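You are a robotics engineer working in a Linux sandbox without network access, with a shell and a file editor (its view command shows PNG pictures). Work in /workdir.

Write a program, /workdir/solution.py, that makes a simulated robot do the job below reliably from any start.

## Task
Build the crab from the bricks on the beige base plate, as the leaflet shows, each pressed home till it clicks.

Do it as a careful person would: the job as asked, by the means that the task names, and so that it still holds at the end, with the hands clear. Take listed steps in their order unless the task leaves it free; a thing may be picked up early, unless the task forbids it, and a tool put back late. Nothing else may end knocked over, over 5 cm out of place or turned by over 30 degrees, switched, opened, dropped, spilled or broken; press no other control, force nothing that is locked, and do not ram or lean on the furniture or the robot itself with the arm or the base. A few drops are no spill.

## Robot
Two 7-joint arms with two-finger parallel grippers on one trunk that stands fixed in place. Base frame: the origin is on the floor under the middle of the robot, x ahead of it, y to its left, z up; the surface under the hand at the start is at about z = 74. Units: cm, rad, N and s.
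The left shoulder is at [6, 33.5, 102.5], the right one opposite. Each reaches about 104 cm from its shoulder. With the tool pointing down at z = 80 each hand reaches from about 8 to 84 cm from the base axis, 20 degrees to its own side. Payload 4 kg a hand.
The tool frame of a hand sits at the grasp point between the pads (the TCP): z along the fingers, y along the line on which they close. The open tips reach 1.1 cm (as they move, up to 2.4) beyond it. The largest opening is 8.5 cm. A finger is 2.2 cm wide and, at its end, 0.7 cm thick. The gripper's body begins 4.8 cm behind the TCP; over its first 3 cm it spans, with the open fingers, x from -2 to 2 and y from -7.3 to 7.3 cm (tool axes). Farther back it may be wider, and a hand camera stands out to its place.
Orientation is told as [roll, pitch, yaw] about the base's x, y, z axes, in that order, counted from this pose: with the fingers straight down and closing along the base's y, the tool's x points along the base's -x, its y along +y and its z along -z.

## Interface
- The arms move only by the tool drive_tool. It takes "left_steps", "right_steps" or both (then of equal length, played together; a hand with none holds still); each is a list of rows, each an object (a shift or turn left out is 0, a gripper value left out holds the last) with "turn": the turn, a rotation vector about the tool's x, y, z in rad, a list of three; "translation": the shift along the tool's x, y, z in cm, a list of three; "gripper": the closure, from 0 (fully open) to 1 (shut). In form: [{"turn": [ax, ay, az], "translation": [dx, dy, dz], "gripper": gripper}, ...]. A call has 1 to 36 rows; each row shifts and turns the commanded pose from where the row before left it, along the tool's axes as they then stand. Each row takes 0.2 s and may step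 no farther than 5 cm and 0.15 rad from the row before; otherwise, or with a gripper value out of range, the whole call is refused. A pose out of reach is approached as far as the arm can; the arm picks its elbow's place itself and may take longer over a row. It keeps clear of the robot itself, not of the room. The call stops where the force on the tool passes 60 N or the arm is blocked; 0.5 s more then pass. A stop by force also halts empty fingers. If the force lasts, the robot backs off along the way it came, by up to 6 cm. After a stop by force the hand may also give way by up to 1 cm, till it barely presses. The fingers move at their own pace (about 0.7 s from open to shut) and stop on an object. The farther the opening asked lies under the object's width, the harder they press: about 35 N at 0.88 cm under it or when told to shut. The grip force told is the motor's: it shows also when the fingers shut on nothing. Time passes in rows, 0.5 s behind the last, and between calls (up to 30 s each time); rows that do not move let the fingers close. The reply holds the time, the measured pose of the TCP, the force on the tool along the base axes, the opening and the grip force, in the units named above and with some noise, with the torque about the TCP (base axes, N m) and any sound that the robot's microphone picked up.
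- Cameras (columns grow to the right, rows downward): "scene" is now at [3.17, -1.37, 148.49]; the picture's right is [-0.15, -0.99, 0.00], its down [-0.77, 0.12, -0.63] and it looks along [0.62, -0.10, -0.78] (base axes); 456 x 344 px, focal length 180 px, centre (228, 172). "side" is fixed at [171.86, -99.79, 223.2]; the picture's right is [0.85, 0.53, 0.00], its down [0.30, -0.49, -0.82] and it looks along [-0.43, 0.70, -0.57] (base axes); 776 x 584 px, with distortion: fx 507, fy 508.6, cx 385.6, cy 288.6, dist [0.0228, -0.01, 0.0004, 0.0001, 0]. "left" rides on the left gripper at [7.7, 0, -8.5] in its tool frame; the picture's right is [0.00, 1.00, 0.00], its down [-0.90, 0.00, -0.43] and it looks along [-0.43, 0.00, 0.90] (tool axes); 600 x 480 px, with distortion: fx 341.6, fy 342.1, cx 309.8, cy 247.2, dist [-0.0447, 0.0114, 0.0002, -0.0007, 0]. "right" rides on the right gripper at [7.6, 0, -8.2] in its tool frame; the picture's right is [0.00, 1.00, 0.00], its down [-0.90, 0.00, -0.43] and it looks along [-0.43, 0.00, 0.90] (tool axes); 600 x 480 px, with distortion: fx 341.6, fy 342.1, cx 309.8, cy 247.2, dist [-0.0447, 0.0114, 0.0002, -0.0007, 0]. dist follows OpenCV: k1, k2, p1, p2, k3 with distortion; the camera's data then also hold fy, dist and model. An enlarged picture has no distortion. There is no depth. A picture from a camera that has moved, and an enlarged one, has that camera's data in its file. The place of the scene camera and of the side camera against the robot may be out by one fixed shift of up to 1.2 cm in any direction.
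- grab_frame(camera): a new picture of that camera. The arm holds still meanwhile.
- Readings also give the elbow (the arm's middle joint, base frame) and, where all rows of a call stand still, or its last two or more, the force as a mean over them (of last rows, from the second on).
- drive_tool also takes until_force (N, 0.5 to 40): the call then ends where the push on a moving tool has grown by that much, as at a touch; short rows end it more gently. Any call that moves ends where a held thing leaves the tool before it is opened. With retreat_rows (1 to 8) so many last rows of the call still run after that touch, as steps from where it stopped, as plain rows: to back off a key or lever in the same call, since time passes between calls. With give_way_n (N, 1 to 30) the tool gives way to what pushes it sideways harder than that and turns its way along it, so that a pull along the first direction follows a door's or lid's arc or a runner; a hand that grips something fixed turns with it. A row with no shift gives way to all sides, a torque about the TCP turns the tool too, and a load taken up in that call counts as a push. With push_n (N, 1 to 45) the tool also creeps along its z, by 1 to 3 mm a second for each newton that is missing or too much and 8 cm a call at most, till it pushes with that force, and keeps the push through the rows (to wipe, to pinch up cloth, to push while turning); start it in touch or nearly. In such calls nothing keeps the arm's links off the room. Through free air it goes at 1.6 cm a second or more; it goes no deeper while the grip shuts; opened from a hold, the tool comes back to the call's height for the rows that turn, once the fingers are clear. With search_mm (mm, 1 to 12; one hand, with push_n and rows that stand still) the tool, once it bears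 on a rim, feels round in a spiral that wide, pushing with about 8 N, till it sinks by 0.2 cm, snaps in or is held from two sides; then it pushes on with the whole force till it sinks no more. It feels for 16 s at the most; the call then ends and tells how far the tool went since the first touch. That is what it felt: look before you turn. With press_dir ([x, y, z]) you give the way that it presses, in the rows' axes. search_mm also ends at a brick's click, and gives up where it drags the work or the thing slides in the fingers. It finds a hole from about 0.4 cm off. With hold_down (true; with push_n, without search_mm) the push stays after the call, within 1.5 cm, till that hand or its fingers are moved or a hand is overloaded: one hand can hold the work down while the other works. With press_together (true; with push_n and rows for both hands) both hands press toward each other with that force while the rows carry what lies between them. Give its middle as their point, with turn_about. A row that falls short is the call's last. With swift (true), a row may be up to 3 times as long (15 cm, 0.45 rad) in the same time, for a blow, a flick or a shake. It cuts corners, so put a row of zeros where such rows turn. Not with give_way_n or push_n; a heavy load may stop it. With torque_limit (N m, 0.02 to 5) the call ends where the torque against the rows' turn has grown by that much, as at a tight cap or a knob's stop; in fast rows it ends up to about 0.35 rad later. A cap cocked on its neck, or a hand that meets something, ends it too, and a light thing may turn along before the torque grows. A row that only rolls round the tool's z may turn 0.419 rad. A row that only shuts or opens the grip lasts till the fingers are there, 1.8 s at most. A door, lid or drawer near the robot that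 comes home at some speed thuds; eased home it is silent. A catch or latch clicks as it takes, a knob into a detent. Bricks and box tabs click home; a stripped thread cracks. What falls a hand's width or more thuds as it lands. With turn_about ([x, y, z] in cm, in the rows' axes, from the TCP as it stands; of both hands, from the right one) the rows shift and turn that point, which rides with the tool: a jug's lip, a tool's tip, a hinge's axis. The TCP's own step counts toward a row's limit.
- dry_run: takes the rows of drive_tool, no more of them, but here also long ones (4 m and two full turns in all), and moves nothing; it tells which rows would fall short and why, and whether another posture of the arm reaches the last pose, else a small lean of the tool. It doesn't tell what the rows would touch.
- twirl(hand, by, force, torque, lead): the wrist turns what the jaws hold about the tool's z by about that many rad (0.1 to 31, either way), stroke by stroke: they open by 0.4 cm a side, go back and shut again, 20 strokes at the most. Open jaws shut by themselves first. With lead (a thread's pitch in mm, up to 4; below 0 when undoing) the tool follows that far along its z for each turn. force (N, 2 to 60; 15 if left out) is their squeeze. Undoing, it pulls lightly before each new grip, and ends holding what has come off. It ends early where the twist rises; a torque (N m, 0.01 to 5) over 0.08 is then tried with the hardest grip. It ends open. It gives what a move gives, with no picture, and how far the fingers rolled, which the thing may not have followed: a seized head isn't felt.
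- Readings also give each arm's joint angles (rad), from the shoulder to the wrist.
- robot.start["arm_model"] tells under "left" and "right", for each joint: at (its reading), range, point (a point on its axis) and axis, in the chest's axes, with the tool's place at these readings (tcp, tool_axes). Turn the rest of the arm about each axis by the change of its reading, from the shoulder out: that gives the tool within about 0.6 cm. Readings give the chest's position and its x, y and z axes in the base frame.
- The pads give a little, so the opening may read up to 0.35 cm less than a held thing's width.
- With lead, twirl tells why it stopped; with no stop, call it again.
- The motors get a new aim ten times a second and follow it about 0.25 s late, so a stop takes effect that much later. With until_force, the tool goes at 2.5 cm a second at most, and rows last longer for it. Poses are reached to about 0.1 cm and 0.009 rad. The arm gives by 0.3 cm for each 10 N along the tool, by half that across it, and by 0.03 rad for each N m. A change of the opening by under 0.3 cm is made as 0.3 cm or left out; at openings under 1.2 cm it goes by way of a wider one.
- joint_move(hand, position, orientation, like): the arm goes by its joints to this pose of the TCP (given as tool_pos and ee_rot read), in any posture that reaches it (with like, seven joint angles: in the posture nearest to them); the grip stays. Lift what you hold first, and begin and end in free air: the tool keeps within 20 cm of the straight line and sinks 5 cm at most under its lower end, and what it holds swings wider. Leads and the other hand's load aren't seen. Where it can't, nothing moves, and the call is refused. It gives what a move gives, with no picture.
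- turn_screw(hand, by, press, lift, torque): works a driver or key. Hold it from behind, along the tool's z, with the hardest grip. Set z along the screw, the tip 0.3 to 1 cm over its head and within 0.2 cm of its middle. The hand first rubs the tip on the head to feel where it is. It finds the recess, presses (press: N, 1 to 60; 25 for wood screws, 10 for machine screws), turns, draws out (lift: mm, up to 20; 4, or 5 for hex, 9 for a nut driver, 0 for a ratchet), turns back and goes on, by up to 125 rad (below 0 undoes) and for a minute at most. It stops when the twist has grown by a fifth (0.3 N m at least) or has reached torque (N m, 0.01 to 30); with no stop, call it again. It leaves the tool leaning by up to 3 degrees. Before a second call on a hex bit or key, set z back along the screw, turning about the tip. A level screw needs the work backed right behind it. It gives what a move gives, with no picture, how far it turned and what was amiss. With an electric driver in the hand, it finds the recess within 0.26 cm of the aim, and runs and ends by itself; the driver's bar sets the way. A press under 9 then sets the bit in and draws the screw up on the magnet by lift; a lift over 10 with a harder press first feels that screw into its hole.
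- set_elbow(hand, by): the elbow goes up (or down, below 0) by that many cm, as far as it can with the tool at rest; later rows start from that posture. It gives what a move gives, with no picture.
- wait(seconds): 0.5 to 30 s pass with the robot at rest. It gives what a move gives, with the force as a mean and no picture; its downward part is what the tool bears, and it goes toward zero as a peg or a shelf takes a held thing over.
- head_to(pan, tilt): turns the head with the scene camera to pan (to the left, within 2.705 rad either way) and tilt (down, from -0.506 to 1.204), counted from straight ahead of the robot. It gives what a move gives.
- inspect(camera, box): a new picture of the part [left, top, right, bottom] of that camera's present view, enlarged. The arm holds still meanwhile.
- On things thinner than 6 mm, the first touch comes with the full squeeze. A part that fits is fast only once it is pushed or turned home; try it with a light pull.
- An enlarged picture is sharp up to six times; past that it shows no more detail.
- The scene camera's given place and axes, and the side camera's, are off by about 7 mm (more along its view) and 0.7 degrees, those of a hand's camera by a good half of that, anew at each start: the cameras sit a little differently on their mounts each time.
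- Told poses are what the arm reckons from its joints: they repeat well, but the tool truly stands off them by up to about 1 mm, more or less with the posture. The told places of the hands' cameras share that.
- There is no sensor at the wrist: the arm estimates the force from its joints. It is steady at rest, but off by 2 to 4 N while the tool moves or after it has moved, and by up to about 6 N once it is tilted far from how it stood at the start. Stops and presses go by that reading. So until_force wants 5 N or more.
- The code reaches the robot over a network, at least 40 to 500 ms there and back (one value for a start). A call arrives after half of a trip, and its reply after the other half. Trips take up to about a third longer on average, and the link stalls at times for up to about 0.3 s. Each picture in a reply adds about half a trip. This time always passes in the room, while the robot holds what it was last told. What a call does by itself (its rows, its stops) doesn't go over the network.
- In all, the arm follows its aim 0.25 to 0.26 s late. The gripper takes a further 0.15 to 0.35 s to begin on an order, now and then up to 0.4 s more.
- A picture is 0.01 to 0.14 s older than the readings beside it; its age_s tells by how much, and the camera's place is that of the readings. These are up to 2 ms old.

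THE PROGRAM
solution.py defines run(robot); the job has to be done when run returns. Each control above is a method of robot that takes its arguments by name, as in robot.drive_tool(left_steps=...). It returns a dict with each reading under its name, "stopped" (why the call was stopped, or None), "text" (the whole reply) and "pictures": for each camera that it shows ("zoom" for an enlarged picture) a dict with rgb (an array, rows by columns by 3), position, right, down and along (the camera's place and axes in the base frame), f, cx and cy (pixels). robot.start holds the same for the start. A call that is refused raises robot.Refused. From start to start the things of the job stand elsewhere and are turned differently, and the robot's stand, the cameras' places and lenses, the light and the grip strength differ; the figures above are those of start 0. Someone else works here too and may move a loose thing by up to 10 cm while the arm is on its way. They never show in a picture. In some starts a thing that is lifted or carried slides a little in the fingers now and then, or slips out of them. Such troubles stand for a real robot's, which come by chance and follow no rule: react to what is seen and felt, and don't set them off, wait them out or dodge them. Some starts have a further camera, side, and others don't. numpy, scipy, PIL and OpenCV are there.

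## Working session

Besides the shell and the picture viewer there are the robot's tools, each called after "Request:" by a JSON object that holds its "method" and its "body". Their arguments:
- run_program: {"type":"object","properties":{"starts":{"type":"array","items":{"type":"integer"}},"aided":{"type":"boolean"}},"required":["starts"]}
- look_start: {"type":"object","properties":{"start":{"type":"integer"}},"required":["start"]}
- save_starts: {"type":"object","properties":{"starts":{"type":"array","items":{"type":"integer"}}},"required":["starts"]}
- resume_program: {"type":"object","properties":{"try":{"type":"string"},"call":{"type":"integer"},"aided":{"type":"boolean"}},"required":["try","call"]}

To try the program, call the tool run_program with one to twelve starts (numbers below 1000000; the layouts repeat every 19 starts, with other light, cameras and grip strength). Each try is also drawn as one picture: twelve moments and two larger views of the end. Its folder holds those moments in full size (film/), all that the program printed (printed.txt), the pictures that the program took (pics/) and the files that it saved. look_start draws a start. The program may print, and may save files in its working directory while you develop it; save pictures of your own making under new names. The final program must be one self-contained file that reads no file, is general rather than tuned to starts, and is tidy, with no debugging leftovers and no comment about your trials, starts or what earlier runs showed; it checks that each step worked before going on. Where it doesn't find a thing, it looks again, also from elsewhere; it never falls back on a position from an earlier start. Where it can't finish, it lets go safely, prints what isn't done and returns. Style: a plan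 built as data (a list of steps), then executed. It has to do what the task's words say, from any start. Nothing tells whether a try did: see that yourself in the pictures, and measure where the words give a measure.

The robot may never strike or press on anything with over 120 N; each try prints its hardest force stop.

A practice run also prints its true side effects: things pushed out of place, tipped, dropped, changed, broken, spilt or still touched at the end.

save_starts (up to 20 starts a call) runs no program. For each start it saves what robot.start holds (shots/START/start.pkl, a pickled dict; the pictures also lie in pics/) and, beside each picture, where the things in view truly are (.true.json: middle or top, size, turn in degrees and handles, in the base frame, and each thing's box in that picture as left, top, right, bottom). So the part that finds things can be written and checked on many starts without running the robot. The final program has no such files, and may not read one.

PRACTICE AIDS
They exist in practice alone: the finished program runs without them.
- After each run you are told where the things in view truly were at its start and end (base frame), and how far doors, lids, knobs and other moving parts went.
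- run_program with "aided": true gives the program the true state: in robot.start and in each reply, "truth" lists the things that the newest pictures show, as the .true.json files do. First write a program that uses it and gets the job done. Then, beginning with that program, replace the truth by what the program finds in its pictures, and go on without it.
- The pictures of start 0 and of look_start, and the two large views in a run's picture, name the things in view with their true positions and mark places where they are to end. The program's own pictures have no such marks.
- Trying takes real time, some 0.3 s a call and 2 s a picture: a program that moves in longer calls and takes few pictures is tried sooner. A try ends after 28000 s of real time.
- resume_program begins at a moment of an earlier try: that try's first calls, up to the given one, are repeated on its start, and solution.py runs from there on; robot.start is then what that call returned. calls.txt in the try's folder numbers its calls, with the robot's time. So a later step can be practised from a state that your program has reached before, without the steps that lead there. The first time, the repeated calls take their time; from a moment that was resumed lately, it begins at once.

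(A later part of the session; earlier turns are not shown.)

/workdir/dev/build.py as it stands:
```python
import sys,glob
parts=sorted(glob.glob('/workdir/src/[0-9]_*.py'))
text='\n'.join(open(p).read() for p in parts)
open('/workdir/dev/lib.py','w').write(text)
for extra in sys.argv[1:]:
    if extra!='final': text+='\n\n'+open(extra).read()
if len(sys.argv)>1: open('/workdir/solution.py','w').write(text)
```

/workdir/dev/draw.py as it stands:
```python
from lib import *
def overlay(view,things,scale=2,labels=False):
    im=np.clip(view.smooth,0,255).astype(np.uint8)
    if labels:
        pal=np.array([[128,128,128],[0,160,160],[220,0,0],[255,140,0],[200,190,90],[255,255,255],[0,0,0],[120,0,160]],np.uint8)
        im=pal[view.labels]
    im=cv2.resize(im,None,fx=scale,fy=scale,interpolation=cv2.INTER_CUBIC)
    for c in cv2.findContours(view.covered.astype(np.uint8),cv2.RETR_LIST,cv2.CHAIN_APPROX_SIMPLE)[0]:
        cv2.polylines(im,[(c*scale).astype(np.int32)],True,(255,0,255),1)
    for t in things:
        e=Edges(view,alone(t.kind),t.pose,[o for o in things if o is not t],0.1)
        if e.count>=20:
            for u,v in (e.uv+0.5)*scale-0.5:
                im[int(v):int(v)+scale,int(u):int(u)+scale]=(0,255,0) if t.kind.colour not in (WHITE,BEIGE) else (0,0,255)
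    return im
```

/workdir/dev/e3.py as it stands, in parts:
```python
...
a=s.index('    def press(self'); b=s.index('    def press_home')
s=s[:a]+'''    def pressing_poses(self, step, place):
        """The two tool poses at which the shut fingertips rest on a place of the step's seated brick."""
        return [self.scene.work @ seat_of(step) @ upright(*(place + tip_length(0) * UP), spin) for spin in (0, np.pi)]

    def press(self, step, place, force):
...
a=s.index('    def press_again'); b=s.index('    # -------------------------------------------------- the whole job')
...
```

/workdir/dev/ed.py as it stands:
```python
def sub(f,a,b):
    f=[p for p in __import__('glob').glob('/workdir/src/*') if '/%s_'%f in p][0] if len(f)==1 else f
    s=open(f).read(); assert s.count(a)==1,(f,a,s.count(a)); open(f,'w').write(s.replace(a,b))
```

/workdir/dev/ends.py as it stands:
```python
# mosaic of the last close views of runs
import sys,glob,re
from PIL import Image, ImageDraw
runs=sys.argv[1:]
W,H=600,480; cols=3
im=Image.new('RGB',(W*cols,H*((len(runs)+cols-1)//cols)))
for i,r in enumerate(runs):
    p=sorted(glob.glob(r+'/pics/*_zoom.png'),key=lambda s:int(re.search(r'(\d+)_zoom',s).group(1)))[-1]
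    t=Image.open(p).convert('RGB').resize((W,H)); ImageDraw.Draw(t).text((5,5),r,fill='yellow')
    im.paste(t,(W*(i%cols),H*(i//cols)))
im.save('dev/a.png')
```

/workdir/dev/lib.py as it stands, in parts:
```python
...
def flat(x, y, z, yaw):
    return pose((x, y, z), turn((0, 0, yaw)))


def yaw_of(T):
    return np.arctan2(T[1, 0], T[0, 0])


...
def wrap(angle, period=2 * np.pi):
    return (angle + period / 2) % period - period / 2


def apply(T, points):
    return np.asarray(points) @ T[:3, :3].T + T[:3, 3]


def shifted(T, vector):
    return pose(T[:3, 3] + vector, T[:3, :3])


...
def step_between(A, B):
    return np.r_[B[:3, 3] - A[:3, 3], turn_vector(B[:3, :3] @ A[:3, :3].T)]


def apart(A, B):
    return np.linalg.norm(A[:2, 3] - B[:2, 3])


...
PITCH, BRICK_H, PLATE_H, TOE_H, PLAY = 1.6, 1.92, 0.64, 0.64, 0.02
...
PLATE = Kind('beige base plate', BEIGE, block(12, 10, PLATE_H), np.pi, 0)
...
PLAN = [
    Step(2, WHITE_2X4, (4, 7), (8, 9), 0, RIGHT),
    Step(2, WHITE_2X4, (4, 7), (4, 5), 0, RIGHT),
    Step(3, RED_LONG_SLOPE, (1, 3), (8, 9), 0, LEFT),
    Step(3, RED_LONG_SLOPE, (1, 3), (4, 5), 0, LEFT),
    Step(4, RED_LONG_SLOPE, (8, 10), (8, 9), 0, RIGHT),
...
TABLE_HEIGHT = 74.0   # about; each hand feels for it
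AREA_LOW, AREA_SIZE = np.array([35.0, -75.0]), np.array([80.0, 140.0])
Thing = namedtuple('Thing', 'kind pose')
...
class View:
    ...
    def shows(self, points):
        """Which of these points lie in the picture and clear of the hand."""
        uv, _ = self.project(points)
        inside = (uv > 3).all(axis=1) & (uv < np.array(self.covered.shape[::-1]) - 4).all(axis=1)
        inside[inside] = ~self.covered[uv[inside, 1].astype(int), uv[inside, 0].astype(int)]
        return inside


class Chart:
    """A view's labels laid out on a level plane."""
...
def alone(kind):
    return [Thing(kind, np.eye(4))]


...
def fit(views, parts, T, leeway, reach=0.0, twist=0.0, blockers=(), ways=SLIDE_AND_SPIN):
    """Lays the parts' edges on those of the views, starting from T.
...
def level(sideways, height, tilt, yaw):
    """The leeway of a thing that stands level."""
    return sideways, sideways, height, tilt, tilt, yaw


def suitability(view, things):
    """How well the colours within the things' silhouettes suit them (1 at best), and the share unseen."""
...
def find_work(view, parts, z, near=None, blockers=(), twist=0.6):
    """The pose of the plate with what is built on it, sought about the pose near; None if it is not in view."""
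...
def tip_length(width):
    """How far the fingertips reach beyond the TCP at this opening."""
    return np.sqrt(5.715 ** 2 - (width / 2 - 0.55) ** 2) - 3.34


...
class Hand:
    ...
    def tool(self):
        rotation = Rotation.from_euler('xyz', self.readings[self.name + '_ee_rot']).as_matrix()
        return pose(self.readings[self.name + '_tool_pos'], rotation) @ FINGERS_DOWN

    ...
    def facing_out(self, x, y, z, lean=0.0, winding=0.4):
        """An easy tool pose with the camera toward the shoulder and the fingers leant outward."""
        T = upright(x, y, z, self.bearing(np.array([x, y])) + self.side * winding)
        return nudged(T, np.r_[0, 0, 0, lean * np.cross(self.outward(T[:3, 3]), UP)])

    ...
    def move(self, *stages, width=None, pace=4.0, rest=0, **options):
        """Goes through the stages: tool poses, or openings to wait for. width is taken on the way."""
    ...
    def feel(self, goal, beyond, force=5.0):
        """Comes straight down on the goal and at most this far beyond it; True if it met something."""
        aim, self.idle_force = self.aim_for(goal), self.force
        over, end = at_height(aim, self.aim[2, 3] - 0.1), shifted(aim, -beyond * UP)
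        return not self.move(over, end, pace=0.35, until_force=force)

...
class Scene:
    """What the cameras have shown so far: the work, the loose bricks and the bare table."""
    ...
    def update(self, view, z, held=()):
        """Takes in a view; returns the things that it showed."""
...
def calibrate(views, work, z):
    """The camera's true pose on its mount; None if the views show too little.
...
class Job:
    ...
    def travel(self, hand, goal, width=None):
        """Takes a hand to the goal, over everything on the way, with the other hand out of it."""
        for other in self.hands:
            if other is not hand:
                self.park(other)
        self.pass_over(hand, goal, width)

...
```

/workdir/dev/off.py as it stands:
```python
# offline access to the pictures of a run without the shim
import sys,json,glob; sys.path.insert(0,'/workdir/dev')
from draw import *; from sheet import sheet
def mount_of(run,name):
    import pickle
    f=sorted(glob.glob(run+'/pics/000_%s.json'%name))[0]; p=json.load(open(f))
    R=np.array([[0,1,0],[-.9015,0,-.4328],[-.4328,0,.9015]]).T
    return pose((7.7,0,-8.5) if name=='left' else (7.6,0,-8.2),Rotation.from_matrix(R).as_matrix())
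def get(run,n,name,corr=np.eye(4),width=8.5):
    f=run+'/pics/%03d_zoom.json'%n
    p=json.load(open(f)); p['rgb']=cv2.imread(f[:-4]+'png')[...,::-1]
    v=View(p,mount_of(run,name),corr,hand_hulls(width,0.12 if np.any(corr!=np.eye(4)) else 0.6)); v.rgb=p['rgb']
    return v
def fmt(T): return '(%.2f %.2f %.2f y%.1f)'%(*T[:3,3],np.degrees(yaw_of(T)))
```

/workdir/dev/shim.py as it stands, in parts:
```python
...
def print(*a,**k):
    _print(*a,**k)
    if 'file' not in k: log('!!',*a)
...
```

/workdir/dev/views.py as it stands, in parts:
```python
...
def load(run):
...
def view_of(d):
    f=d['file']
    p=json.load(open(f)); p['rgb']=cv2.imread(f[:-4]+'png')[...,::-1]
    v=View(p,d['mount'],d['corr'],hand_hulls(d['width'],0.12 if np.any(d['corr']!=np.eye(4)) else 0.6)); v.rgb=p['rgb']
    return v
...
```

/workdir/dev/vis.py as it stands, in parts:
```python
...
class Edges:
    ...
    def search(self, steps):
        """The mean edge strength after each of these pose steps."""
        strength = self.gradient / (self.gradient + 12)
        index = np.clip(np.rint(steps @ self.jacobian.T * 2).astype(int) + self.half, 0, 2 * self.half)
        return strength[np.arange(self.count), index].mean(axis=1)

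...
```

```bash
cd /workdir; cp -r src dev/src_047; for r in runs/047_*; do echo "$r clicks $(grep -c 'click' $r/log.txt) pops $(grep -c 'pop' $r/log.txt) table $(grep calibration $r/log.txt | awk '{print $NF}' | cut -c1-5 | uniq | tr '\n' ' ') $(grep -c Traceback $r/log.txt)"; done; grep -B12 -A2 "not to be felt" runs/047_start141/log.txt | sed 's/the force on the tool change/touch/; s/ brick//; s/, / /g; s/  */ /g' | cut -c1-150; python - <<'E'
import sys,json; sys.path.insert(0,'dev')
E
grep -B9 -A9 "fingers missed" runs/047_start64/log.txt | sed 's/the force on the tool change/touch/; s/ brick//; s/, / /g; s/  */ /g' | cut -c1-150
```

```text
runs/047_start141 clicks 20 pops 0 table 74.07 74.04  0
runs/047_start142 clicks 20 pops 0 table 73.99 74.08  0
runs/047_start212 clicks 20 pops 0 table 74.06  0
runs/047_start213 clicks 20 pops 0 table 74.03 74.07  0
runs/047_start314 clicks 20 pops 0 table 74.03  0
runs/047_start64 clicks 21 pops 1 table 74.03 74.04  0
 calibration [ 0.3542 0.0713 -0.0468 -0.0031 0.0029 0.0008] table 74.07553917930477
 calibration [ 0.3274 0.0815 -0.014 -0.0021 0.0035 0.001 ] table 74.07553917930477
> tune right #18 211s
 .19 70 l 7 [50.02 35.98 94.17] [-0.002 0.002 -1.462] F [0.9 0.1 0.2] w 8.51 0.1 
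 .20 73 r 9 [55.86 -10.45 79.42] [-0.004 0.0 0.033] F [-1.2 2.2 -0.3] w 0.99 0.1 
 .21 76 r 16 [55.88 -10.49 76.41] [-0.004 0.002 0.033] F [-1.9 0.1 0.5] w 0.99 0.0 touch
 .22 77 r 3 [55.95 -10.45 79.47] [0.003 0.002 0.033] F [-1.9 2.2 -1.8] w 0.99 0.0 
 .23 80 r 16 [56.04 -10.49 76.64] [0.002 0.002 0.033] F [-1.1 0.1 0.9] w 0.99 0.0 touch
 .24 81 r 3 [56.03 -10.46 79.47] [0.003 0.0 0.026] F [1.6 1.2 -1.6] w 0.99 0.1 
 .25 84 r 16 [55.96 -10.57 76.42] [0.002 0.0 0.026] F [-0.8 1.1 1.2] w 0.99 0.1 touch
 .26 85 r 3 [55.96 -10.41 79.58] [0.002 0.0 0.035] F [0.7 0.7 -2.5] w 0.99 0.1 
 .27 87 r 16 [56.01 -10.36 78.47] [0.002 0.0 0.035] F [0.1 -0.1 -0.2] w 0.99 0.1 touch
!! trying again as the table was not to be felt
> survey [[54,34,32,0.00],[56,20,24,0.00],[72,28,24,0.20],[70,8,24,0.30]] #27 237s
 .28 89 r 10 [53.82 -34.64 106.04] [-0.004 -0.003 -0.426] F [-1.0 1.4 1.3] w 8.49 0.1 
> take step4[4] #192 771s
> pick left red 2x3 sloped(77.96 15.13 74.04 y-63.0 t0.0) grip(77.51 15.71 77.01 y-63.1 t4.6)w3.16 #192 771s
 .193 498 r 9 [49.89 -36.06 94.08] [-0.002 0.003 1.3] F [-1.2 0.7 0.3] w 6.04 0.1 
 .194 501 l 9 [76.67 15.82 85.95] [-0.057 0.052 2.04] F [-0.1 -0.9 0.2] w 5.43 0.1 
 saw #195 2 of 16 
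 .196 505 l 4 [77.15 15.71 79.38] [-0.058 0.054 2.04] F [0.5 -0.9 0.9] w 4.45 0.1 
 .197 507 l 6 [77.62 15.78 77.07] [-0.058 0.054 2.04] F [1.9 -1.2 0.3] w 4.45 0.1 
 .198 508 l 1 [77.59 15.81 76.98] [-0.058 0.054 2.04] F [2.2 -1.2 0.0] w 0.0 25.4 
 .199 510 l 3 [77.22 15.82 81.0] [-0.058 0.054 2.04] F [1.0 -0.2 0.2] w 4.45 0.0 
!! trying again as the fingers missed the red 2x3 sloped
> look_at_work #199 783s
 .200 514 l 10 [49.76 35.93 94.1] [0.005 0.002 2.335] F [1.1 0.3 1.6] w 4.45 0.0 
 .201 516 r 8 [62.46 -11.12 87.91] [0.004 0.002 1.682] F [-0.9 -0.1 1.0] w 8.51 0.1 
 saw #202 1 of 16 plate (62.81 -14.11 74.03 y-77.3 t0.0)
== state 202 built 4
> take step4[4] #202 789s
> pick left red 2x3 sloped(77.98 15.17 74.01 y-63.1 t0.0) grip(77.53 15.75 76.98 y-63.2 t4.6)w3.16 #202 790s
 .203 521 r 8 [49.86 -36.05 94.08] [0.0 0.002 1.248] F [-0.9 0.6 0.0] w 8.51 0.0 
 .204 524 l 9 [76.61 15.89 85.91] [-0.058 0.047 2.046] F [0.4 -0.8 1.6] w 5.43 0.0 
```

```bash
cd /workdir && python - <<'E'
import sys; sys.path.insert(0,'dev')
from ed import sub
sub('6','''        """The height at which the fingertips are stopped twice in a row."""
        heights_felt = [np.inf]
        for _ in range(4):
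            self.travel(hand, hand.facing_out(*spot, TABLE_HEIGHT + 5.5), width=1.0)
            if hand.feel(hand.tool, 5):
                heights_felt.append(hand.tool[2, 3] - tip_length(hand.width))
                if abs(heights_felt[-1] - heights_felt[-2]) < 0.12 and abs(heights_felt[-1] - TABLE_HEIGHT) < 0.8:
                    return np.mean(heights_felt[-2:])
''','''        """The least height at which the fingertips are stopped, once that has happened twice."""
        stops = []
        for _ in range(5):
            self.travel(hand, hand.facing_out(*spot, TABLE_HEIGHT + 5.5), width=1.0)
            if hand.feel(hand.tool, 5):
                stops.append(hand.tool[2, 3] - tip_length(hand.width))
                lowest = [z for z in stops if z < min(stops) + 0.12]
                if len(lowest) > 1 and abs(min(stops) - TABLE_HEIGHT) < 0.8:
                    return np.mean(lowest)
''')
E
f() { sed 's/the force on the tool change/touch/; s/ brick//; s/, / /g; s/  */ /g' | cut -c1-130; }; grep -B2 "fingers missed" runs/047_start213/log.txt | f; grep "^> pick.*2x3" runs/047_start213/log.txt | f;  grep -h "heard\|^> \(stand_back\|touch_down\|press\)" runs/047_start64/log.txt | grep -B3 -A4 pop | f; python dev/ends.py runs/047_*; python - <<'E'
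from PIL import Image
im=Image.open('/workdir/dev/a.png'); im.resize((im.width*2//3,im.height*2//3)).save('/workdir/dev/a.png')
E
```

```text
 .231 502 l 1 [85.27 10.47 77.31] [-0.339 -0.054 1.147] F [-0.1 0.7 -2.6] w 0.0 18.6 
 .232 503 l 2 [83.9 10.82 81.12] [-0.339 -0.054 1.147] F [-0.6 -0.9 -3.2] w 4.47 0.1 
!! trying again as the fingers missed the red 2x3 sloped
--
 .256 560 r 1 [83.61 4.53 77.6] [-0.311 -0.368 1.171] F [0.0 -0.3 2.1] w 0.0 20.3 
 .257 562 r 2 [81.84 3.74 81.22] [-0.311 -0.37 1.173] F [-0.8 -0.1 -0.3] w 4.47 0.0 
!! trying again as the fingers missed the red 2x3 sloped
> pick right red 2x3 sloped(64.72 -43.02 74.05 y-93.0 t0.1) grip(64.75 -42.42 77.03 y87.0 t0.1)w3.16 #130 573s
> pick right red 2x3 sloped(61.19 -50.82 74.05 y-85.8 t0.0) grip(61.15 -50.22 77.03 y-85.8 t0.0)w3.16 #159 629s
> pick right red 2x3 sloped(77.91 -29.95 74.03 y100.2 t0.0) grip(78.05 -31.25 77.01 y100.2 t2.3)w3.16 #188 683s
> pick right red 2x3 sloped(63.57 -43.49 74.07 y90.3 t0.0) grip(63.57 -44.09 77.05 y-89.7 t0.0)w3.16 #196 700s
> pick left red 2x3 sloped(85.71 9.64 74.01 y-114.8 t0.0) grip(85.24 10.40 77.32 y-114.3 t19.5)w3.16 #225 758s
> pick left red 2x3 sloped(85.73 9.68 73.98 y-114.9 t0.0) grip(85.25 10.44 77.32 y-114.4 t19.5)w3.16 #235 773s
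> pick right red 2x3 sloped(84.13 4.52 73.93 y-116.3 t0.0) grip(83.44 4.59 77.44 y-112.9 t27.5)w3.16 #250 811s
> pick right red 2x3 sloped(84.18 4.47 74.02 y-116.6 t0.1) grip(83.51 4.55 77.43 y-113.2 t27.5)w3.16 #259 830s
> pick left red 2x3 sloped(87.67 5.95 74.00 y-83.2 t0.0) grip(86.72 6.84 77.51 y94.8 t24.1)w3.16 #263 838s
> pick right red 2x3 sloped(56.53 8.48 74.03 y-120.1 t0.0) grip(56.83 9.00 77.01 y59.9 t0.0)w3.16 #272 859s
> touch_down step12[18] #723 2205s
 .725 1598 r 5 [59.58 -11.15 83.57] [-0.003 0.007 -2.888] F [-2.7 0.7 5.9] w 1.56 31.5 heard: click
> stand_back step12[18] #732 2248s
 .733 1614 r 3 [59.49 -10.89 85.73] [-0.012 0.007 -2.887] F [-3.7 1.4 -1.3] w 2.43 0.1 heard: pop
> press step12[18] [0. 0. 2.34] 54 #735 2254s
 .737 1622 r 6 [59.5 -10.93 85.11] [-0.005 0.003 -2.882] F [-2.8 0.3 5.0] w 0.0 22.3 heard: click
> stand_back step12[18] #743 2281s
> touch_down step12[19] #764 2326s
```

View /workdir/dev/a.png

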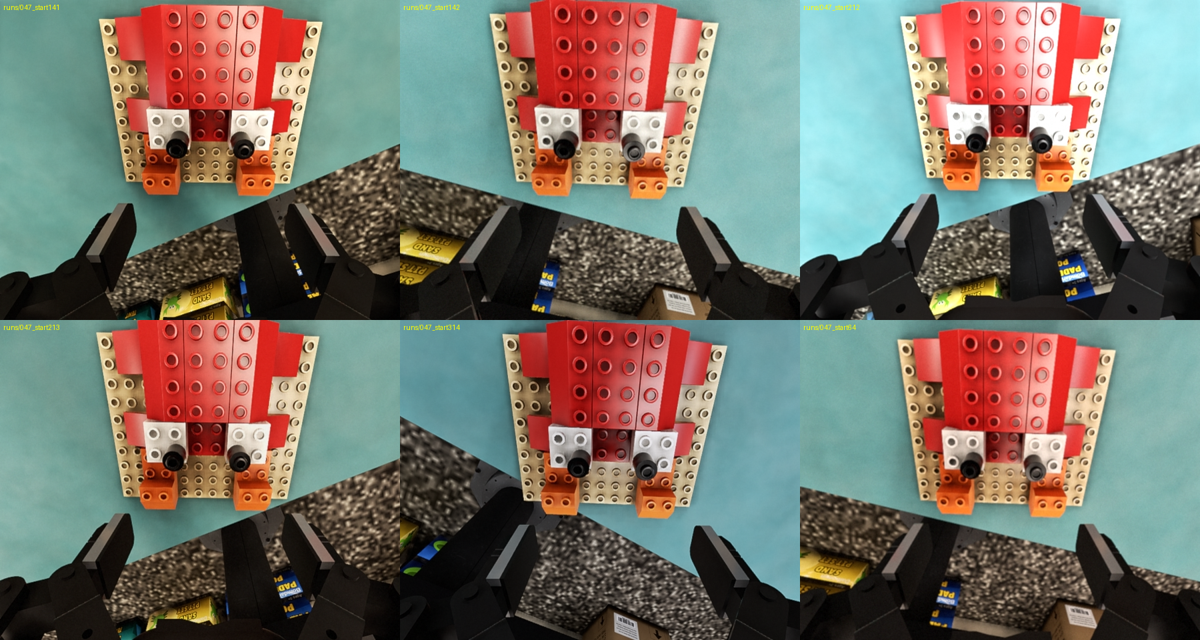

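```bash
cd /workdir && cp -r src dev/src_048 && python dev/build.py final && python -m py_compile solution.py && wc -l solution.py && awk 'length>120' solution.py; grep -n -i "open(\|pickle\|truth\|debug\|log(\|TODO" solution.py; cp solution.py dev/sol_048.py
```

```text
1926 solution.py
```

Request:
{"method": "run_program", "body": {"starts": [318,319,320,321,322,323]}}

```text
start 318: the program ran to its end; ended at 793 s after 318 calls; force stops 0; side effects: none; picture: runs/048_start318/film.png
truly, at the start (base frame, cm): beige base plate middle [70.7, -11.9, 74.5], turned -101.0 degrees; white two-by-four brick middle [71.2, 25.6, 75.2], turned 101.0 degrees; white two-by-four brick middle [71.5, 9.2, 75.2], turned -115.0 degrees; red two-by-three sloped brick middle [54.0, -41.1, 75.2], turned -71.0 degrees; red two-by-three sloped brick middle [80.0, 19.2, 75.2], turned -106.0 degrees; red two-by-three sloped brick middle [83.5, -27.7, 75.2], turned 106.0 degrees; red two-by-three sloped brick middle [61.5, -43.6, 75.2], turned -100.0 degrees; orange two-by-four brick middle [79.7, 7.2, 75.2], turned -77.0 degrees; orange two-by-four brick middle [59.2, 6.4, 75.2], turned 95.0 degrees; orange two-by-two sloped brick middle [59.0, -26.7, 75.2], turned 117.0 degrees; orange two-by-two sloped brick middle [74.2, 17.6, 75.2], turned -94.0 degrees; red two-by-six brick middle [71.0, -31.4, 75.2], turned -81.0 degrees; red two-by-six brick middle [64.5, -34.4, 75.2], turned -93.0 degrees; red two-by-six brick middle [65.0, 10.8, 75.2], turned -96.0 degrees; red two-by-four brick middle [88.8, 17.9, 75.2], turned 93.0 degrees; red two-by-four sloped brick middle [62.5, 25.5, 75.2], turned -8.0 degrees
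truly, at the end (base frame, cm): beige base plate middle [61.6, -10.5, 74.5], turned -109.0 degrees; white two-by-four brick middle [71.2, 25.6, 75.2], turned 101.0 degrees; white two-by-four brick middle [71.5, 9.2, 75.2], turned -115.0 degrees; red two-by-three sloped brick middle [54.0, -41.1, 75.2], turned -71.0 degrees; red two-by-three sloped brick middle [80.0, 19.2, 75.2], turned -106.0 degrees; red two-by-three sloped brick middle [83.5, -27.7, 75.2], turned 106.0 degrees; red two-by-three sloped brick middle [61.5, -43.6, 75.2], turned -100.0 degrees; orange two-by-four brick middle [79.7, 7.2, 75.2], turned -77.0 degrees; orange two-by-four brick middle [59.2, 6.4, 75.2], turned 95.0 degrees; orange two-by-two sloped brick middle [59.0, -26.7, 75.2], turned 117.0 degrees; orange two-by-two sloped brick middle [74.2, 17.6, 75.2], turned -94.0 degrees; red two-by-six brick middle [71.0, -31.4, 75.2], turned -81.0 degrees; red two-by-six brick middle [64.5, -34.4, 75.2], turned -93.0 degrees; red two-by-six brick middle [65.0, 10.8, 75.2], turned -96.0 degrees; red two-by-four brick middle [88.8, 17.9, 75.2], turned 93.0 degrees; red two-by-four sloped brick middle [62.5, 25.5, 75.2], turned -8.0 degrees
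trying again, as the base plate is not to be seen
trying again, as the base plate is not to be seen
trying again, as the base plate is not to be seen
trying again, as the base plate is not to be seen
trying again, as the base plate is not to be seen
trying again, as the base plate is not to be seen
trying again, as the base plate is not to be seen
trying again, as the base plate is not to be seen
trying again, as the base plate is not to be seen
trying again, as the base plate is not to be seen
trying again, as the base plate is not to be seen
trying again, as the base plate is not to be seen
giving up, as the same step failed 12 times
not done: the white 2x4 brick of step 2
not done: the white 2x4 brick of step 2
not done: the red 2x3 sloped brick of step 3
not done: the red 2x3 sloped brick of step 3
not done: the red 2x3 sloped brick of step 4
not done: the red 2x3 sloped brick of step 4
not done: the orange 2x4 brick of step 5
not done: the orange 2x4 brick of step 5
not done: the orange 2x2 sloped brick of step 6
not done: the orange 2x2 sloped brick of step 6
not done: the red 2x6 brick of step 7
not done: the red 2x6 brick of step 8
not done: the red 2x6 brick of step 8
not done: the red 2x4 brick of step 9
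not done: the red 2x4 sloped brick of step 10
not done: the red 2x4 sloped brick of step 10
not done: the white 2x2 brick of step 11
not done: the white 2x2 brick of step 11
not done: the black round brick of step 12
not done: the black round brick of step 12

start 319: the program ran to its end; ended at 1461 s after 813 calls; force stops 0; side effects: none; picture: runs/048_start319/film.png
truly, at the start (base frame, cm): beige base plate middle [73.8, -10.3, 74.5], turned -106.0 degrees; white two-by-four brick middle [72.6, 28.7, 75.2], turned 95.0 degrees; white two-by-four brick middle [72.6, 11.3, 75.2], turned -90.0 degrees; red two-by-three sloped brick middle [59.2, -42.9, 75.2], turned -88.0 degrees; red two-by-three sloped brick middle [78.9, 16.7, 75.2], turned -118.0 degrees; red two-by-three sloped brick middle [78.4, -34.9, 75.2], turned 105.0 degrees; red two-by-three sloped brick middle [75.5, -48.6, 75.2], turned -85.0 degrees; orange two-by-four brick middle [86.6, 9.5, 75.2], turned -80.0 degrees; orange two-by-four brick middle [56.4, 7.2, 75.2], turned 81.0 degrees; orange two-by-two sloped brick middle [52.8, -26.0, 75.2], turned 116.0 degrees; orange two-by-two sloped brick middle [71.8, 19.4, 75.2], turned -87.0 degrees; red two-by-six brick middle [71.1, -30.4, 75.2], turned -99.0 degrees; red two-by-six brick middle [65.0, -33.3, 75.2], turned -90.0 degrees; red two-by-six brick middle [66.5, 15.4, 75.2], turned -90.0 degrees; red two-by-four brick middle [87.6, 24.3, 75.2], turned 121.0 degrees; red two-by-four sloped brick middle [63.5, 27.6, 75.2], turned -21.0 degrees
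truly, at the end (base frame, cm): beige base plate middle [62.4, -11.0, 74.5], turned -110.0 degrees; white two-by-four brick middle [68.4, -13.2, 75.8], turned 70.0 degrees; white two-by-four brick middle [62.4, -11.0, 75.8], turned -110.0 degrees; red two-by-three sloped brick middle [70.3, -7.9, 75.8], turned 70.0 degrees; red two-by-three sloped brick middle [60.5, -16.2, 75.8], turned -110.0 degrees; red two-by-three sloped brick middle [66.5, -18.5, 75.8], turned -110.0 degrees; red two-by-three sloped brick middle [64.3, -5.7, 75.8], turned 70.0 degrees; orange two-by-four brick middle [56.2, -13.8, 75.8], turned -20.0 degrees; orange two-by-four brick middle [59.5, -4.8, 75.8], turned -20.0 degrees; orange two-by-two sloped brick middle [58.0, -4.3, 77.7], turned 160.0 degrees; orange two-by-two sloped brick middle [54.7, -13.3, 77.7], turned 160.0 degrees; red two-by-six brick middle [65.4, -12.1, 77.7], turned -20.0 degrees; red two-by-six brick middle [66.5, -9.1, 77.7], turned -20.0 degrees; red two-by-six brick middle [64.3, -15.1, 77.7], turned 160.0 degrees; red two-by-four brick middle [66.9, -12.6, 79.7], turned 160.0 degrees; red two-by-four sloped brick middle [65.8, -15.6, 79.7], turned -110.0 degrees
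trying again, as the fingers missed the white 2x4 brick
trying again, as the white 2x4 brick is not where it was seen

start 320: the program ran to its end; ended at 1579 s after 782 calls; force stops 0; side effects: none; picture: runs/048_start320/film.png
truly, at the start (base frame, cm): beige base plate middle [70.8, -9.9, 74.5], turned -67.0 degrees; white two-by-four brick middle [71.6, 28.7, 75.2], turned 87.0 degrees; white two-by-four brick middle [71.1, 10.0, 75.2], turned -97.0 degrees; red two-by-three sloped brick middle [53.7, -44.5, 75.2], turned -67.0 degrees; red two-by-three sloped brick middle [78.5, 19.8, 75.2], turned -61.0 degrees; red two-by-three sloped brick middle [78.1, -33.1, 75.2], turned 122.0 degrees; red two-by-three sloped brick middle [61.2, -45.8, 75.2], turned -65.0 degrees; orange two-by-four brick middle [77.3, 9.2, 75.2], turned -69.0 degrees; orange two-by-four brick middle [54.1, 0.0, 75.2], turned 99.0 degrees; orange two-by-two sloped brick middle [58.9, -31.6, 75.2], turned 105.0 degrees; orange two-by-two sloped brick middle [71.0, 18.6, 75.2], turned -80.0 degrees; red two-by-six brick middle [72.3, -33.9, 75.2], turned -89.0 degrees; red two-by-six brick middle [64.4, -29.3, 75.2], turned -92.0 degrees; red two-by-six brick middle [65.4, 16.5, 75.2], turned -86.0 degrees; red two-by-four brick middle [87.4, 24.8, 75.2], turned 122.0 degrees; red two-by-four sloped brick middle [65.5, 26.4, 75.2], turned 5.0 degrees
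truly, at the end (base frame, cm): beige base plate middle [62.8, -12.1, 74.5], turned -73.0 degrees; white two-by-four brick middle [68.9, -10.3, 75.8], turned 107.0 degrees; white two-by-four brick middle [62.8, -12.1, 75.8], turned -73.0 degrees; red two-by-three sloped brick middle [67.3, -4.9, 75.8], turned 107.0 degrees; red two-by-three sloped brick middle [64.4, -17.5, 75.8], turned -73.0 degrees; red two-by-three sloped brick middle [70.6, -15.7, 75.8], turned -73.0 degrees; red two-by-three sloped brick middle [61.2, -6.8, 75.8], turned 107.0 degrees; orange two-by-four brick middle [59.6, -18.1, 75.8], turned -163.0 degrees; orange two-by-four brick middle [56.8, -8.9, 75.8], turned 17.0 degrees; orange two-by-two sloped brick middle [55.3, -9.4, 77.7], turned -163.0 degrees; orange two-by-two sloped brick middle [58.1, -18.6, 77.7], turned -163.0 degrees; red two-by-six brick middle [64.9, -8.2, 77.7], turned 17.0 degrees; red two-by-six brick middle [65.9, -11.2, 77.7], turned 17.0 degrees; red two-by-six brick middle [66.8, -14.3, 77.7], turned -163.0 degrees; red two-by-four brick middle [67.4, -10.8, 79.6], turned -163.0 degrees; red two-by-four sloped brick middle [68.3, -13.8, 79.7], turned -73.0 degrees
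trying again, as the red 2x4 brick slipped out of the fingers

start 321: the program ran to its end; ended at 1288 s after 734 calls; force stops 0; side effects: none; picture: runs/048_start321/film.png
truly, at the start (base frame, cm): beige base plate middle [67.7, -14.6, 74.5], turned -84.0 degrees; white two-by-four brick middle [71.4, 27.5, 75.2], turned 91.0 degrees; white two-by-four brick middle [69.4, 2.1, 75.2], turned -80.0 degrees; red two-by-three sloped brick middle [55.5, -47.0, 75.2], turned -118.0 degrees; red two-by-three sloped brick middle [80.0, 18.1, 75.2], turned -78.0 degrees; red two-by-three sloped brick middle [78.0, -34.1, 75.2], turned 109.0 degrees; red two-by-three sloped brick middle [63.1, -48.1, 75.2], turned -78.0 degrees; orange two-by-four brick middle [77.2, 1.2, 75.2], turned -64.0 degrees; orange two-by-four brick middle [56.0, 0.6, 75.2], turned 88.0 degrees; orange two-by-two sloped brick middle [55.1, -29.6, 75.2], turned 88.0 degrees; orange two-by-two sloped brick middle [78.6, 9.2, 75.2], turned -74.0 degrees; red two-by-six brick middle [71.3, -31.6, 75.2], turned -88.0 degrees; red two-by-six brick middle [64.6, -33.2, 75.2], turned -88.0 degrees; red two-by-six brick middle [65.6, 16.0, 75.2], turned -101.0 degrees; red two-by-four brick middle [82.4, 28.3, 75.2], turned 124.0 degrees; red two-by-four sloped brick middle [63.3, 28.8, 75.2], turned -1.0 degrees
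truly, at the end (base frame, cm): beige base plate middle [61.1, -13.6, 74.5], turned -91.0 degrees; white two-by-four brick middle [67.5, -13.7, 75.8], turned -91.0 degrees; white two-by-four brick middle [61.1, -13.6, 75.8], turned -91.0 degrees; red two-by-three sloped brick middle [67.6, -8.1, 75.8], turned 89.0 degrees; red two-by-three sloped brick middle [61.0, -19.2, 75.8], turned -91.0 degrees; red two-by-three sloped brick middle [67.4, -19.3, 75.8], turned -91.0 degrees; red two-by-three sloped brick middle [61.2, -8.0, 75.8], turned 89.0 degrees; orange two-by-four brick middle [56.2, -18.3, 75.8], turned -1.0 degrees; orange two-by-four brick middle [56.4, -8.7, 75.8], turned -1.0 degrees; orange two-by-two sloped brick middle [54.8, -8.6, 77.7], turned 179.0 degrees; orange two-by-two sloped brick middle [54.6, -18.2, 77.7], turned 179.0 degrees; red two-by-six brick middle [64.3, -10.4, 77.7], turned -1.0 degrees; red two-by-six brick middle [64.3, -13.6, 77.7], turned -1.0 degrees; red two-by-six brick middle [64.2, -16.8, 77.7], turned -1.0 degrees; red two-by-four brick middle [65.9, -13.7, 79.6], turned 179.0 degrees; red two-by-four sloped brick middle [65.8, -16.9, 79.7], turned -91.0 degrees

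start 322: the program ran to its end; ended at 1772 s after 819 calls; force stops 0; side effects: none; picture: runs/048_start322/film.png
truly, at the start (base frame, cm): beige base plate middle [69.5, -14.0, 74.5], turned -125.0 degrees; white two-by-four brick middle [84.3, 19.2, 75.2], turned 79.0 degrees; white two-by-four brick middle [71.2, 11.3, 75.2], turned -61.0 degrees; red two-by-three sloped brick middle [67.7, -50.6, 75.2], turned -68.0 degrees; red two-by-three sloped brick middle [78.1, 20.1, 75.2], turned -114.0 degrees; red two-by-three sloped brick middle [80.9, -33.5, 75.2], turned 91.0 degrees; red two-by-three sloped brick middle [60.6, -44.9, 75.2], turned -88.0 degrees; orange two-by-four brick middle [79.4, 8.8, 75.2], turned -87.0 degrees; orange two-by-four brick middle [60.2, 10.6, 75.2], turned 78.0 degrees; orange two-by-two sloped brick middle [54.8, -30.2, 75.2], turned 97.0 degrees; orange two-by-two sloped brick middle [70.3, 18.7, 75.2], turned -83.0 degrees; red two-by-six brick middle [71.7, -33.2, 75.2], turned -88.0 degrees; red two-by-six brick middle [64.6, -34.0, 75.2], turned -101.0 degrees; red two-by-six brick middle [52.1, 12.7, 75.2], turned -93.0 degrees; red two-by-four brick middle [78.6, 28.8, 75.2], turned 96.0 degrees; red two-by-four sloped brick middle [71.7, 28.6, 75.2], turned 9.0 degrees
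truly, at the end (base frame, cm): beige base plate middle [63.0, -12.1, 74.5], turned -125.0 degrees; white two-by-four brick middle [63.0, -12.1, 75.8], turned 55.0 degrees; white two-by-four brick middle [68.2, -15.8, 75.8], turned -125.0 degrees; red two-by-three sloped brick middle [66.2, -7.5, 75.8], turned 55.0 degrees; red two-by-three sloped brick middle [65.0, -20.4, 75.8], turned -125.0 degrees; red two-by-three sloped brick middle [59.8, -16.7, 75.8], turned -125.0 degrees; red two-by-three sloped brick middle [71.4, -11.2, 75.8], turned 55.0 degrees; orange two-by-four brick middle [56.3, -13.3, 75.8], turned 145.0 degrees; orange two-by-four brick middle [61.8, -5.4, 75.8], turned 145.0 degrees; orange two-by-two sloped brick middle [60.5, -4.5, 77.7], turned 145.0 degrees; orange two-by-two sloped brick middle [55.0, -12.4, 77.7], turned 145.0 degrees; red two-by-six brick middle [67.4, -11.3, 77.7], turned 145.0 degrees; red two-by-six brick middle [65.6, -13.9, 77.7], turned -35.0 degrees; red two-by-six brick middle [63.8, -16.6, 77.7], turned -35.0 degrees; red two-by-four brick middle [66.9, -14.9, 79.7], turned 145.0 degrees; red two-by-four sloped brick middle [65.1, -17.5, 79.7], turned -125.0 degrees
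trying again, as the red 2x6 brick slipped out of the fingers

start 323: the program ran to its end; ended at 1333 s after 754 calls; force stops 0; side effects: none; picture: runs/048_start323/film.png
truly, at the start (base frame, cm): beige base plate middle [73.2, -11.7, 74.5], turned -109.0 degrees; white two-by-four brick middle [71.0, 26.2, 75.2], turned 81.0 degrees; white two-by-four brick middle [72.0, 11.1, 75.2], turned -96.0 degrees; red two-by-three sloped brick middle [71.3, -50.0, 75.2], turned -76.0 degrees; red two-by-three sloped brick middle [79.3, 17.2, 75.2], turned -66.0 degrees; red two-by-three sloped brick middle [75.0, -30.1, 75.2], turned 60.0 degrees; red two-by-three sloped brick middle [60.7, -46.5, 75.2], turned -77.0 degrees; orange two-by-four brick middle [78.1, 8.6, 75.2], turned -74.0 degrees; orange two-by-four brick middle [55.0, 8.2, 75.2], turned 96.0 degrees; orange two-by-two sloped brick middle [54.8, -30.0, 75.2], turned 73.0 degrees; orange two-by-two sloped brick middle [71.1, 19.5, 75.2], turned -89.0 degrees; red two-by-six brick middle [83.6, -29.8, 75.2], turned -86.0 degrees; red two-by-six brick middle [66.8, -33.2, 75.2], turned -84.0 degrees; red two-by-six brick middle [65.4, 15.7, 75.2], turned -85.0 degrees; red two-by-four brick middle [87.2, 26.6, 75.2], turned 66.0 degrees; red two-by-four sloped brick middle [64.6, 28.3, 75.2], turned -10.0 degrees
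truly, at the end (base frame, cm): beige base plate middle [62.6, -11.6, 74.5], turned -109.0 degrees; white two-by-four brick middle [68.6, -13.7, 75.8], turned 71.0 degrees; white two-by-four brick middle [62.6, -11.6, 75.8], turned -109.0 degrees; red two-by-three sloped brick middle [66.8, -19.0, 75.8], turned -109.0 degrees; red two-by-three sloped brick middle [60.7, -16.9, 75.8], turned -109.0 degrees; red two-by-three sloped brick middle [70.4, -8.4, 75.8], turned 71.0 degrees; red two-by-three sloped brick middle [64.4, -6.3, 75.8], turned 71.0 degrees; orange two-by-four brick middle [56.5, -14.6, 75.8], turned -19.0 degrees; orange two-by-four brick middle [59.6, -5.5, 75.8], turned 161.0 degrees; orange two-by-two sloped brick middle [58.1, -5.0, 77.7], turned 161.0 degrees; orange two-by-two sloped brick middle [54.9, -14.0, 77.7], turned 161.0 degrees; red two-by-six brick middle [64.5, -15.7, 77.7], turned -19.0 degrees; red two-by-six brick middle [65.6, -12.6, 77.7], turned -19.0 degrees; red two-by-six brick middle [66.6, -9.6, 77.7], turned 161.0 degrees; red two-by-four brick middle [67.1, -13.2, 79.6], turned 161.0 degrees; red two-by-four sloped brick middle [66.0, -16.2, 79.7], turned -109.0 degrees
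```

```bash
cd /workdir; python - <<'E'
import glob,re,json
from PIL import Image, ImageDraw
run='runs/048_start318'
num=lambda s:int(re.search(r'(\d+)_zoom',s).group(1))
ps=sorted(glob.glob(run+'/pics/*_zoom.png'),key=num)
print([(num(p),[round(x) for x in json.load(open(p[:-3]+'json'))['position']]) for p in ps[:30]])
sel=[ps[i] for i in (0,5,6,16,17,18,19,20)]
im=Image.new('RGB',(400*4,320*2))
for i,p in enumerate(sel):
    t=Image.open(p).convert('RGB').resize((400,320)); ImageDraw.Draw(t).text((5,5),str(num(p)),fill='yellow'); im.paste(t,(400*(i%4),320*(i//4)))
im.save('dev/a.png')
E
```

```text
[(5, [48, -19, 106]), (9, [48, 19, 106]), (17, [61, 17, 98]), (20, [67, 16, 98]), (23, [66, 22, 98]), (33, [62, -14, 99]), (36, [68, -12, 98]), (39, [67, -18, 99]), (42, [47, -31, 114]), (44, [48, -19, 106]), (47, [63, -26, 105]), (49, [60, -9, 104]), (53, [47, 31, 115]), (56, [48, 19, 107]), (58, [63, 26, 105]), (61, [60, 9, 104]), (64, [64, -11, 96]), (73, [65, -10, 96]), (75, [63, -11, 104]), (78, [47, -31, 115]), (80, [49, -19, 106]), (82, [63, -26, 105]), (85, [60, -9, 104]), (88, [47, 31, 115]), (90, [48, 19, 107]), (93, [63, 26, 105]), (95, [60, 9, 104]), (98, [65, -11, 96]), (101, [63, -11, 104]), (103, [47, -33, 115])]
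```

View /workdir/dev/a.png

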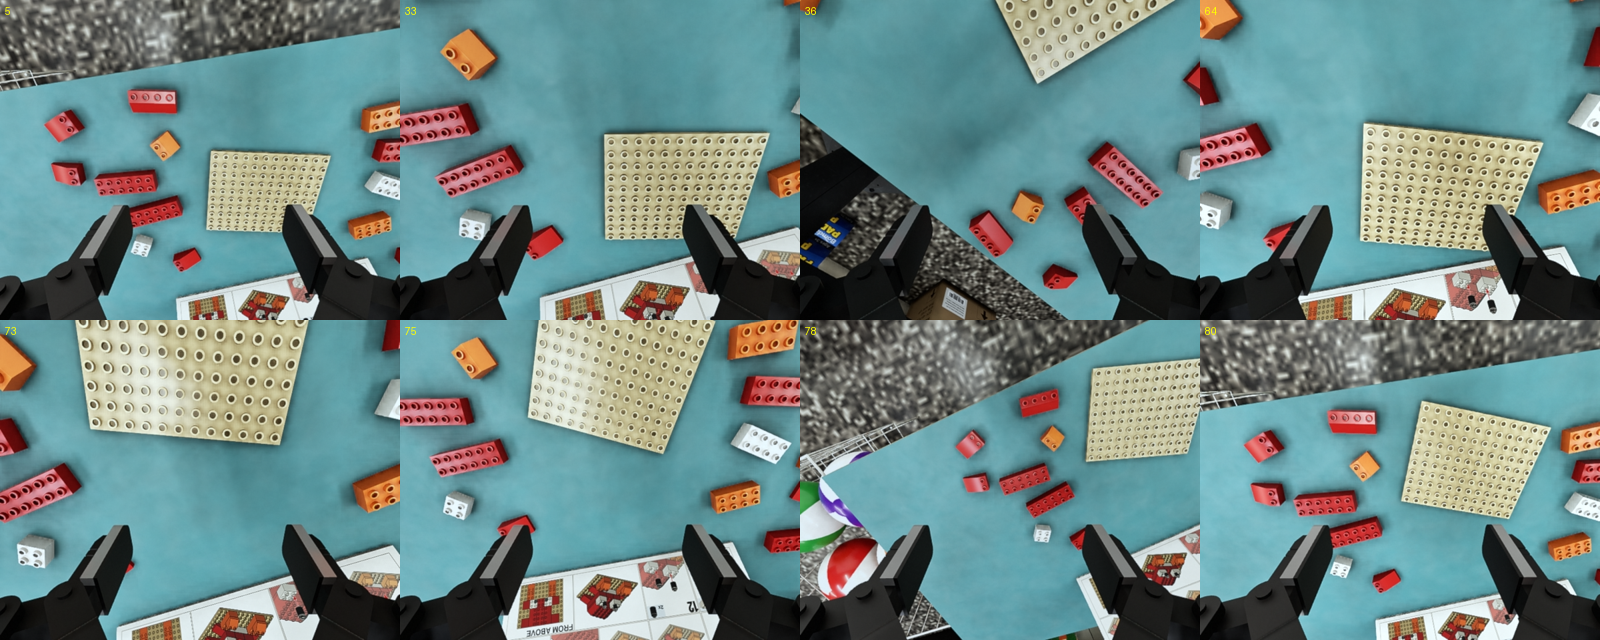

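```bash
cd /workdir && python dev/build.py >/dev/null; cp dev/sol_048.py solution.py; cat > dev/t56.py <<'E'
import sys; sys.path.insert(0,'dev')
from off import *
import lib
run='runs/048_start318'
work=flat(70.7,-11.9,74,np.radians(-101))
import pickle,os
if os.path.exists('dev/c318.pkl'): C=pickle.load(open('dev/c318.pkl','rb'))
else:
    C={'right':calibrate([get(run,n,'right') for n in (33,36,39)],work,74.05)}
    pickle.dump(C,open('dev/c318.pkl','wb'))
print(step_between(np.eye(4),C['right']).round(3))
true=flat(61.6,-10.5,74.03,np.radians(-109))
for n in (64,73,75,78,80,85):
    v=get(run,n,'right',C['right'])
    r=[find_work(v,alone(PLATE),74.05,work,(),tw) for tw in (0.6,1.6)]
    f=fit([v],alone(PLATE),work if n==64 else true,level(1,.3,.01,.05),.6,.03)
    print(n,[x is not None and fmt(x) for x in r],'true:',fmt(f.pose),'o%.2f s%.2f e%.0f'%f[1:],np.round(suitability(v,alone(PLATE) and [Thing(PLATE,f.pose)]),2),v.shows(apply(f.pose,PLATE.shape.studs)).mean().round(2))
E
python dev/t56.py
```

```text
[-0.063 -0.001 -0.337  0.003  0.004  0.002]
64 ['(79.33 -7.80 74.10 y-101.3)', '(79.33 -7.80 74.10 y-101.3)'] true: (71.00 -11.97 74.02 y-101.8) o0.19 s0.16 e-1026 [-0.76  0.  ] 1.0
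73 ['(61.60 -10.52 74.09 y-108.8)', '(61.60 -10.52 74.09 y-108.8)'] true: (61.60 -10.52 74.09 y-108.8) o0.91 s0.81 e1025 [0.86 0.5 ] 0.59
75 ['(61.63 -10.51 74.11 y-108.8)', '(61.63 -10.51 74.11 y-108.8)'] true: (61.63 -10.51 74.11 y-108.8) o0.90 s0.74 e1192 [0.86 0.35] 0.82
78 ['(61.49 -10.46 74.10 y-108.7)', '(61.49 -10.46 74.10 y-108.7)'] true: (61.50 -10.45 74.09 y-108.7) o0.71 s0.64 e978 [0.91 0.25] 0.95
80 ['(61.58 -10.45 74.12 y-108.7)', '(61.58 -10.45 74.12 y-108.7)'] true: (61.58 -10.45 74.12 y-108.7) o0.86 s0.72 e1458 [0.96 0.  ] 1.0
85 ['(61.56 -10.53 74.10 y-108.7)', '(61.56 -10.53 74.10 y-108.7)'] true: (61.57 -10.53 74.09 y-108.7) o0.91 s0.76 e704 [0.79 0.5 ] 0.45
```

```bash
cd /workdir && python - <<'E'
import sys; sys.path.insert(0,'dev')
from ed import sub
sub('2','''def find_work(view, parts, z, near=None, blockers=(), twist=0.6):
    """The pose of the plate with what is built on it, sought about the pose near; None if it is not in view."""
''','''def find_work(view, parts, z, near=None, blockers=(), twist=0.6, anywhere=False):
    """The pose of the plate with what is built on it, sought about the pose near; None if it is not in view."""
''')
sub('2','''    if near is None:
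        chart = Chart(view, z + PLATE_H, AREA_LOW, AREA_SIZE, 0.3, labels)
        near, yaws = flat(*view.tool[:2, 3], z, 0), np.arange(-np.pi, 0, 0.04)
    else:
        chart = Chart(view, z + PLATE_H, near[:2, 3] - 27, (54, 54), 0.25, labels)
        yaws = yaw_of(near) + np.arange(-twist, twist + 0.01, 0.04)
''','''    if near is None:
        near, twist, anywhere = flat(*view.tool[:2, 3], z, -np.pi / 2), np.pi / 2, True
    area = (AREA_LOW, AREA_SIZE, 0.3) if anywhere else (near[:2, 3] - 27, (54, 54), 0.25)
    chart, yaws = Chart(view, z + PLATE_H, *area, labels), yaw_of(near) + np.arange(-twist, twist + 0.01, 0.04)
''')
sub('4','''        work = find_work(view, self.parts(), z, self.work, held, twist)
''','''        work = find_work(view, self.parts(), z, self.work, held, twist)
        if work is None and self.work_lost:
            work = find_work(view, self.parts(), z, self.work, held, twist, anywhere=True)
''')
sub('4','''# it may have turned by any angle''','''# it may be anywhere, and turned by any angle''')
sub('6','''            hand.move(shifted(hand.aim, way), pace=0.5, push_n=9)
''','''            hand.move(shifted(hand.aim, way), pace=0.5, push_n=9)
            self.scene.work = shifted(self.scene.work, (hand.tool - tool)[:3, 3] * (1, 1, 0))
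''')
E
python dev/build.py >/dev/null; cat > dev/t57.py <<'E'
import sys,pickle,time; sys.path.insert(0,'dev')
from off import *
import views
C=pickle.load(open('dev/c318.pkl','rb'))
for n in (73,75,78,80):
    v=get('runs/048_start318',n,'right',C['right'])
    sc=Scene(flat(79.33,-7.8,74.1,np.radians(-101.3))); sc.work_lost=True
    sc.update(v,74.05); print(n,sc.work_lost,fmt(sc.work))
# a part-built work, believed to be far from where it is
rng=np.random.default_rng(1)
for run in ('runs/044_start121','runs/047_start213','runs/047_start142'):
    D=views.load(run); done=set()
    for n,d in D.items():
        if d['held'] or d['built'] in done or d['built'] not in (1,6,13,17,19,20): continue
        v=views.view_of(d)
        if v.eye[2]<95 or v.shows(apply(d['work'],PLATE.shape.studs)).mean()<0.75: continue
        done.add(d['built']); out=[]
        for shift in ((18,0),(25,10),(5,-20),(0,30)):
            sc=Scene(shifted(d['work'],(*shift,0))@flat(0,0,0,rng.uniform(-.5,.5))); sc.built=PLAN[:d['built']]; sc.work_lost=True
            t=time.time(); sc.update(v,d['table']); out.append('lost' if sc.work_lost else '%.1f/%.0f'%(apart(sc.work,d['work']),np.degrees(wrap(yaw_of(sc.work)-yaw_of(d['work'])))))
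        print(run[5:],n,d['built'],out,'%.0fs'%(time.time()-t),flush=True)
E
python dev/t57.py
```

```text
73 True (79.33 -7.80 74.10 y-101.3)
75 False (61.63 -10.51 74.11 y-108.8)
78 False (61.49 -10.46 74.10 y-108.7)
80 False (61.58 -10.45 74.12 y-108.7)
044_start121 536 13 ['0.0/0', '0.0/0', '0.0/0', '0.0/0'] 2s
044_start121 696 17 ['0.3/0', '0.2/-0', '0.2/-0', '0.2/-0'] 2s
044_start121 881 19 ['0.0/-0', '0.0/-0', 'lost', 'lost'] 3s
044_start121 935 20 ['0.0/0', '0.0/0', 'lost', 'lost'] 3s
047_start213 554 13 ['0.1/0', '0.1/0', '0.1/0', '0.1/0'] 3s
047_start213 689 17 ['0.1/-0', 'lost', 'lost', 'lost'] 3s
047_start213 765 19 ['0.2/0', 'lost', '0.2/0', 'lost'] 3s
047_start213 777 20 ['lost', '0.0/0', '0.0/0', 'lost'] 3s
047_start142 122 1 ['0.1/0', '0.1/0', '0.1/0', '0.1/0'] 2s
047_start142 587 13 ['0.0/0', '0.0/0', '0.0/0', '0.0/0'] 3s
047_start142 730 17 ['0.0/-0', '0.0/-0', '0.0/-0', 'lost'] 3s
047_start142 797 19 ['0.1/0', '0.1/0', '0.1/0', 'lost'] 3s
047_start142 809 20 ['lost', '0.0/0', 'lost', 'lost'] 4s
```

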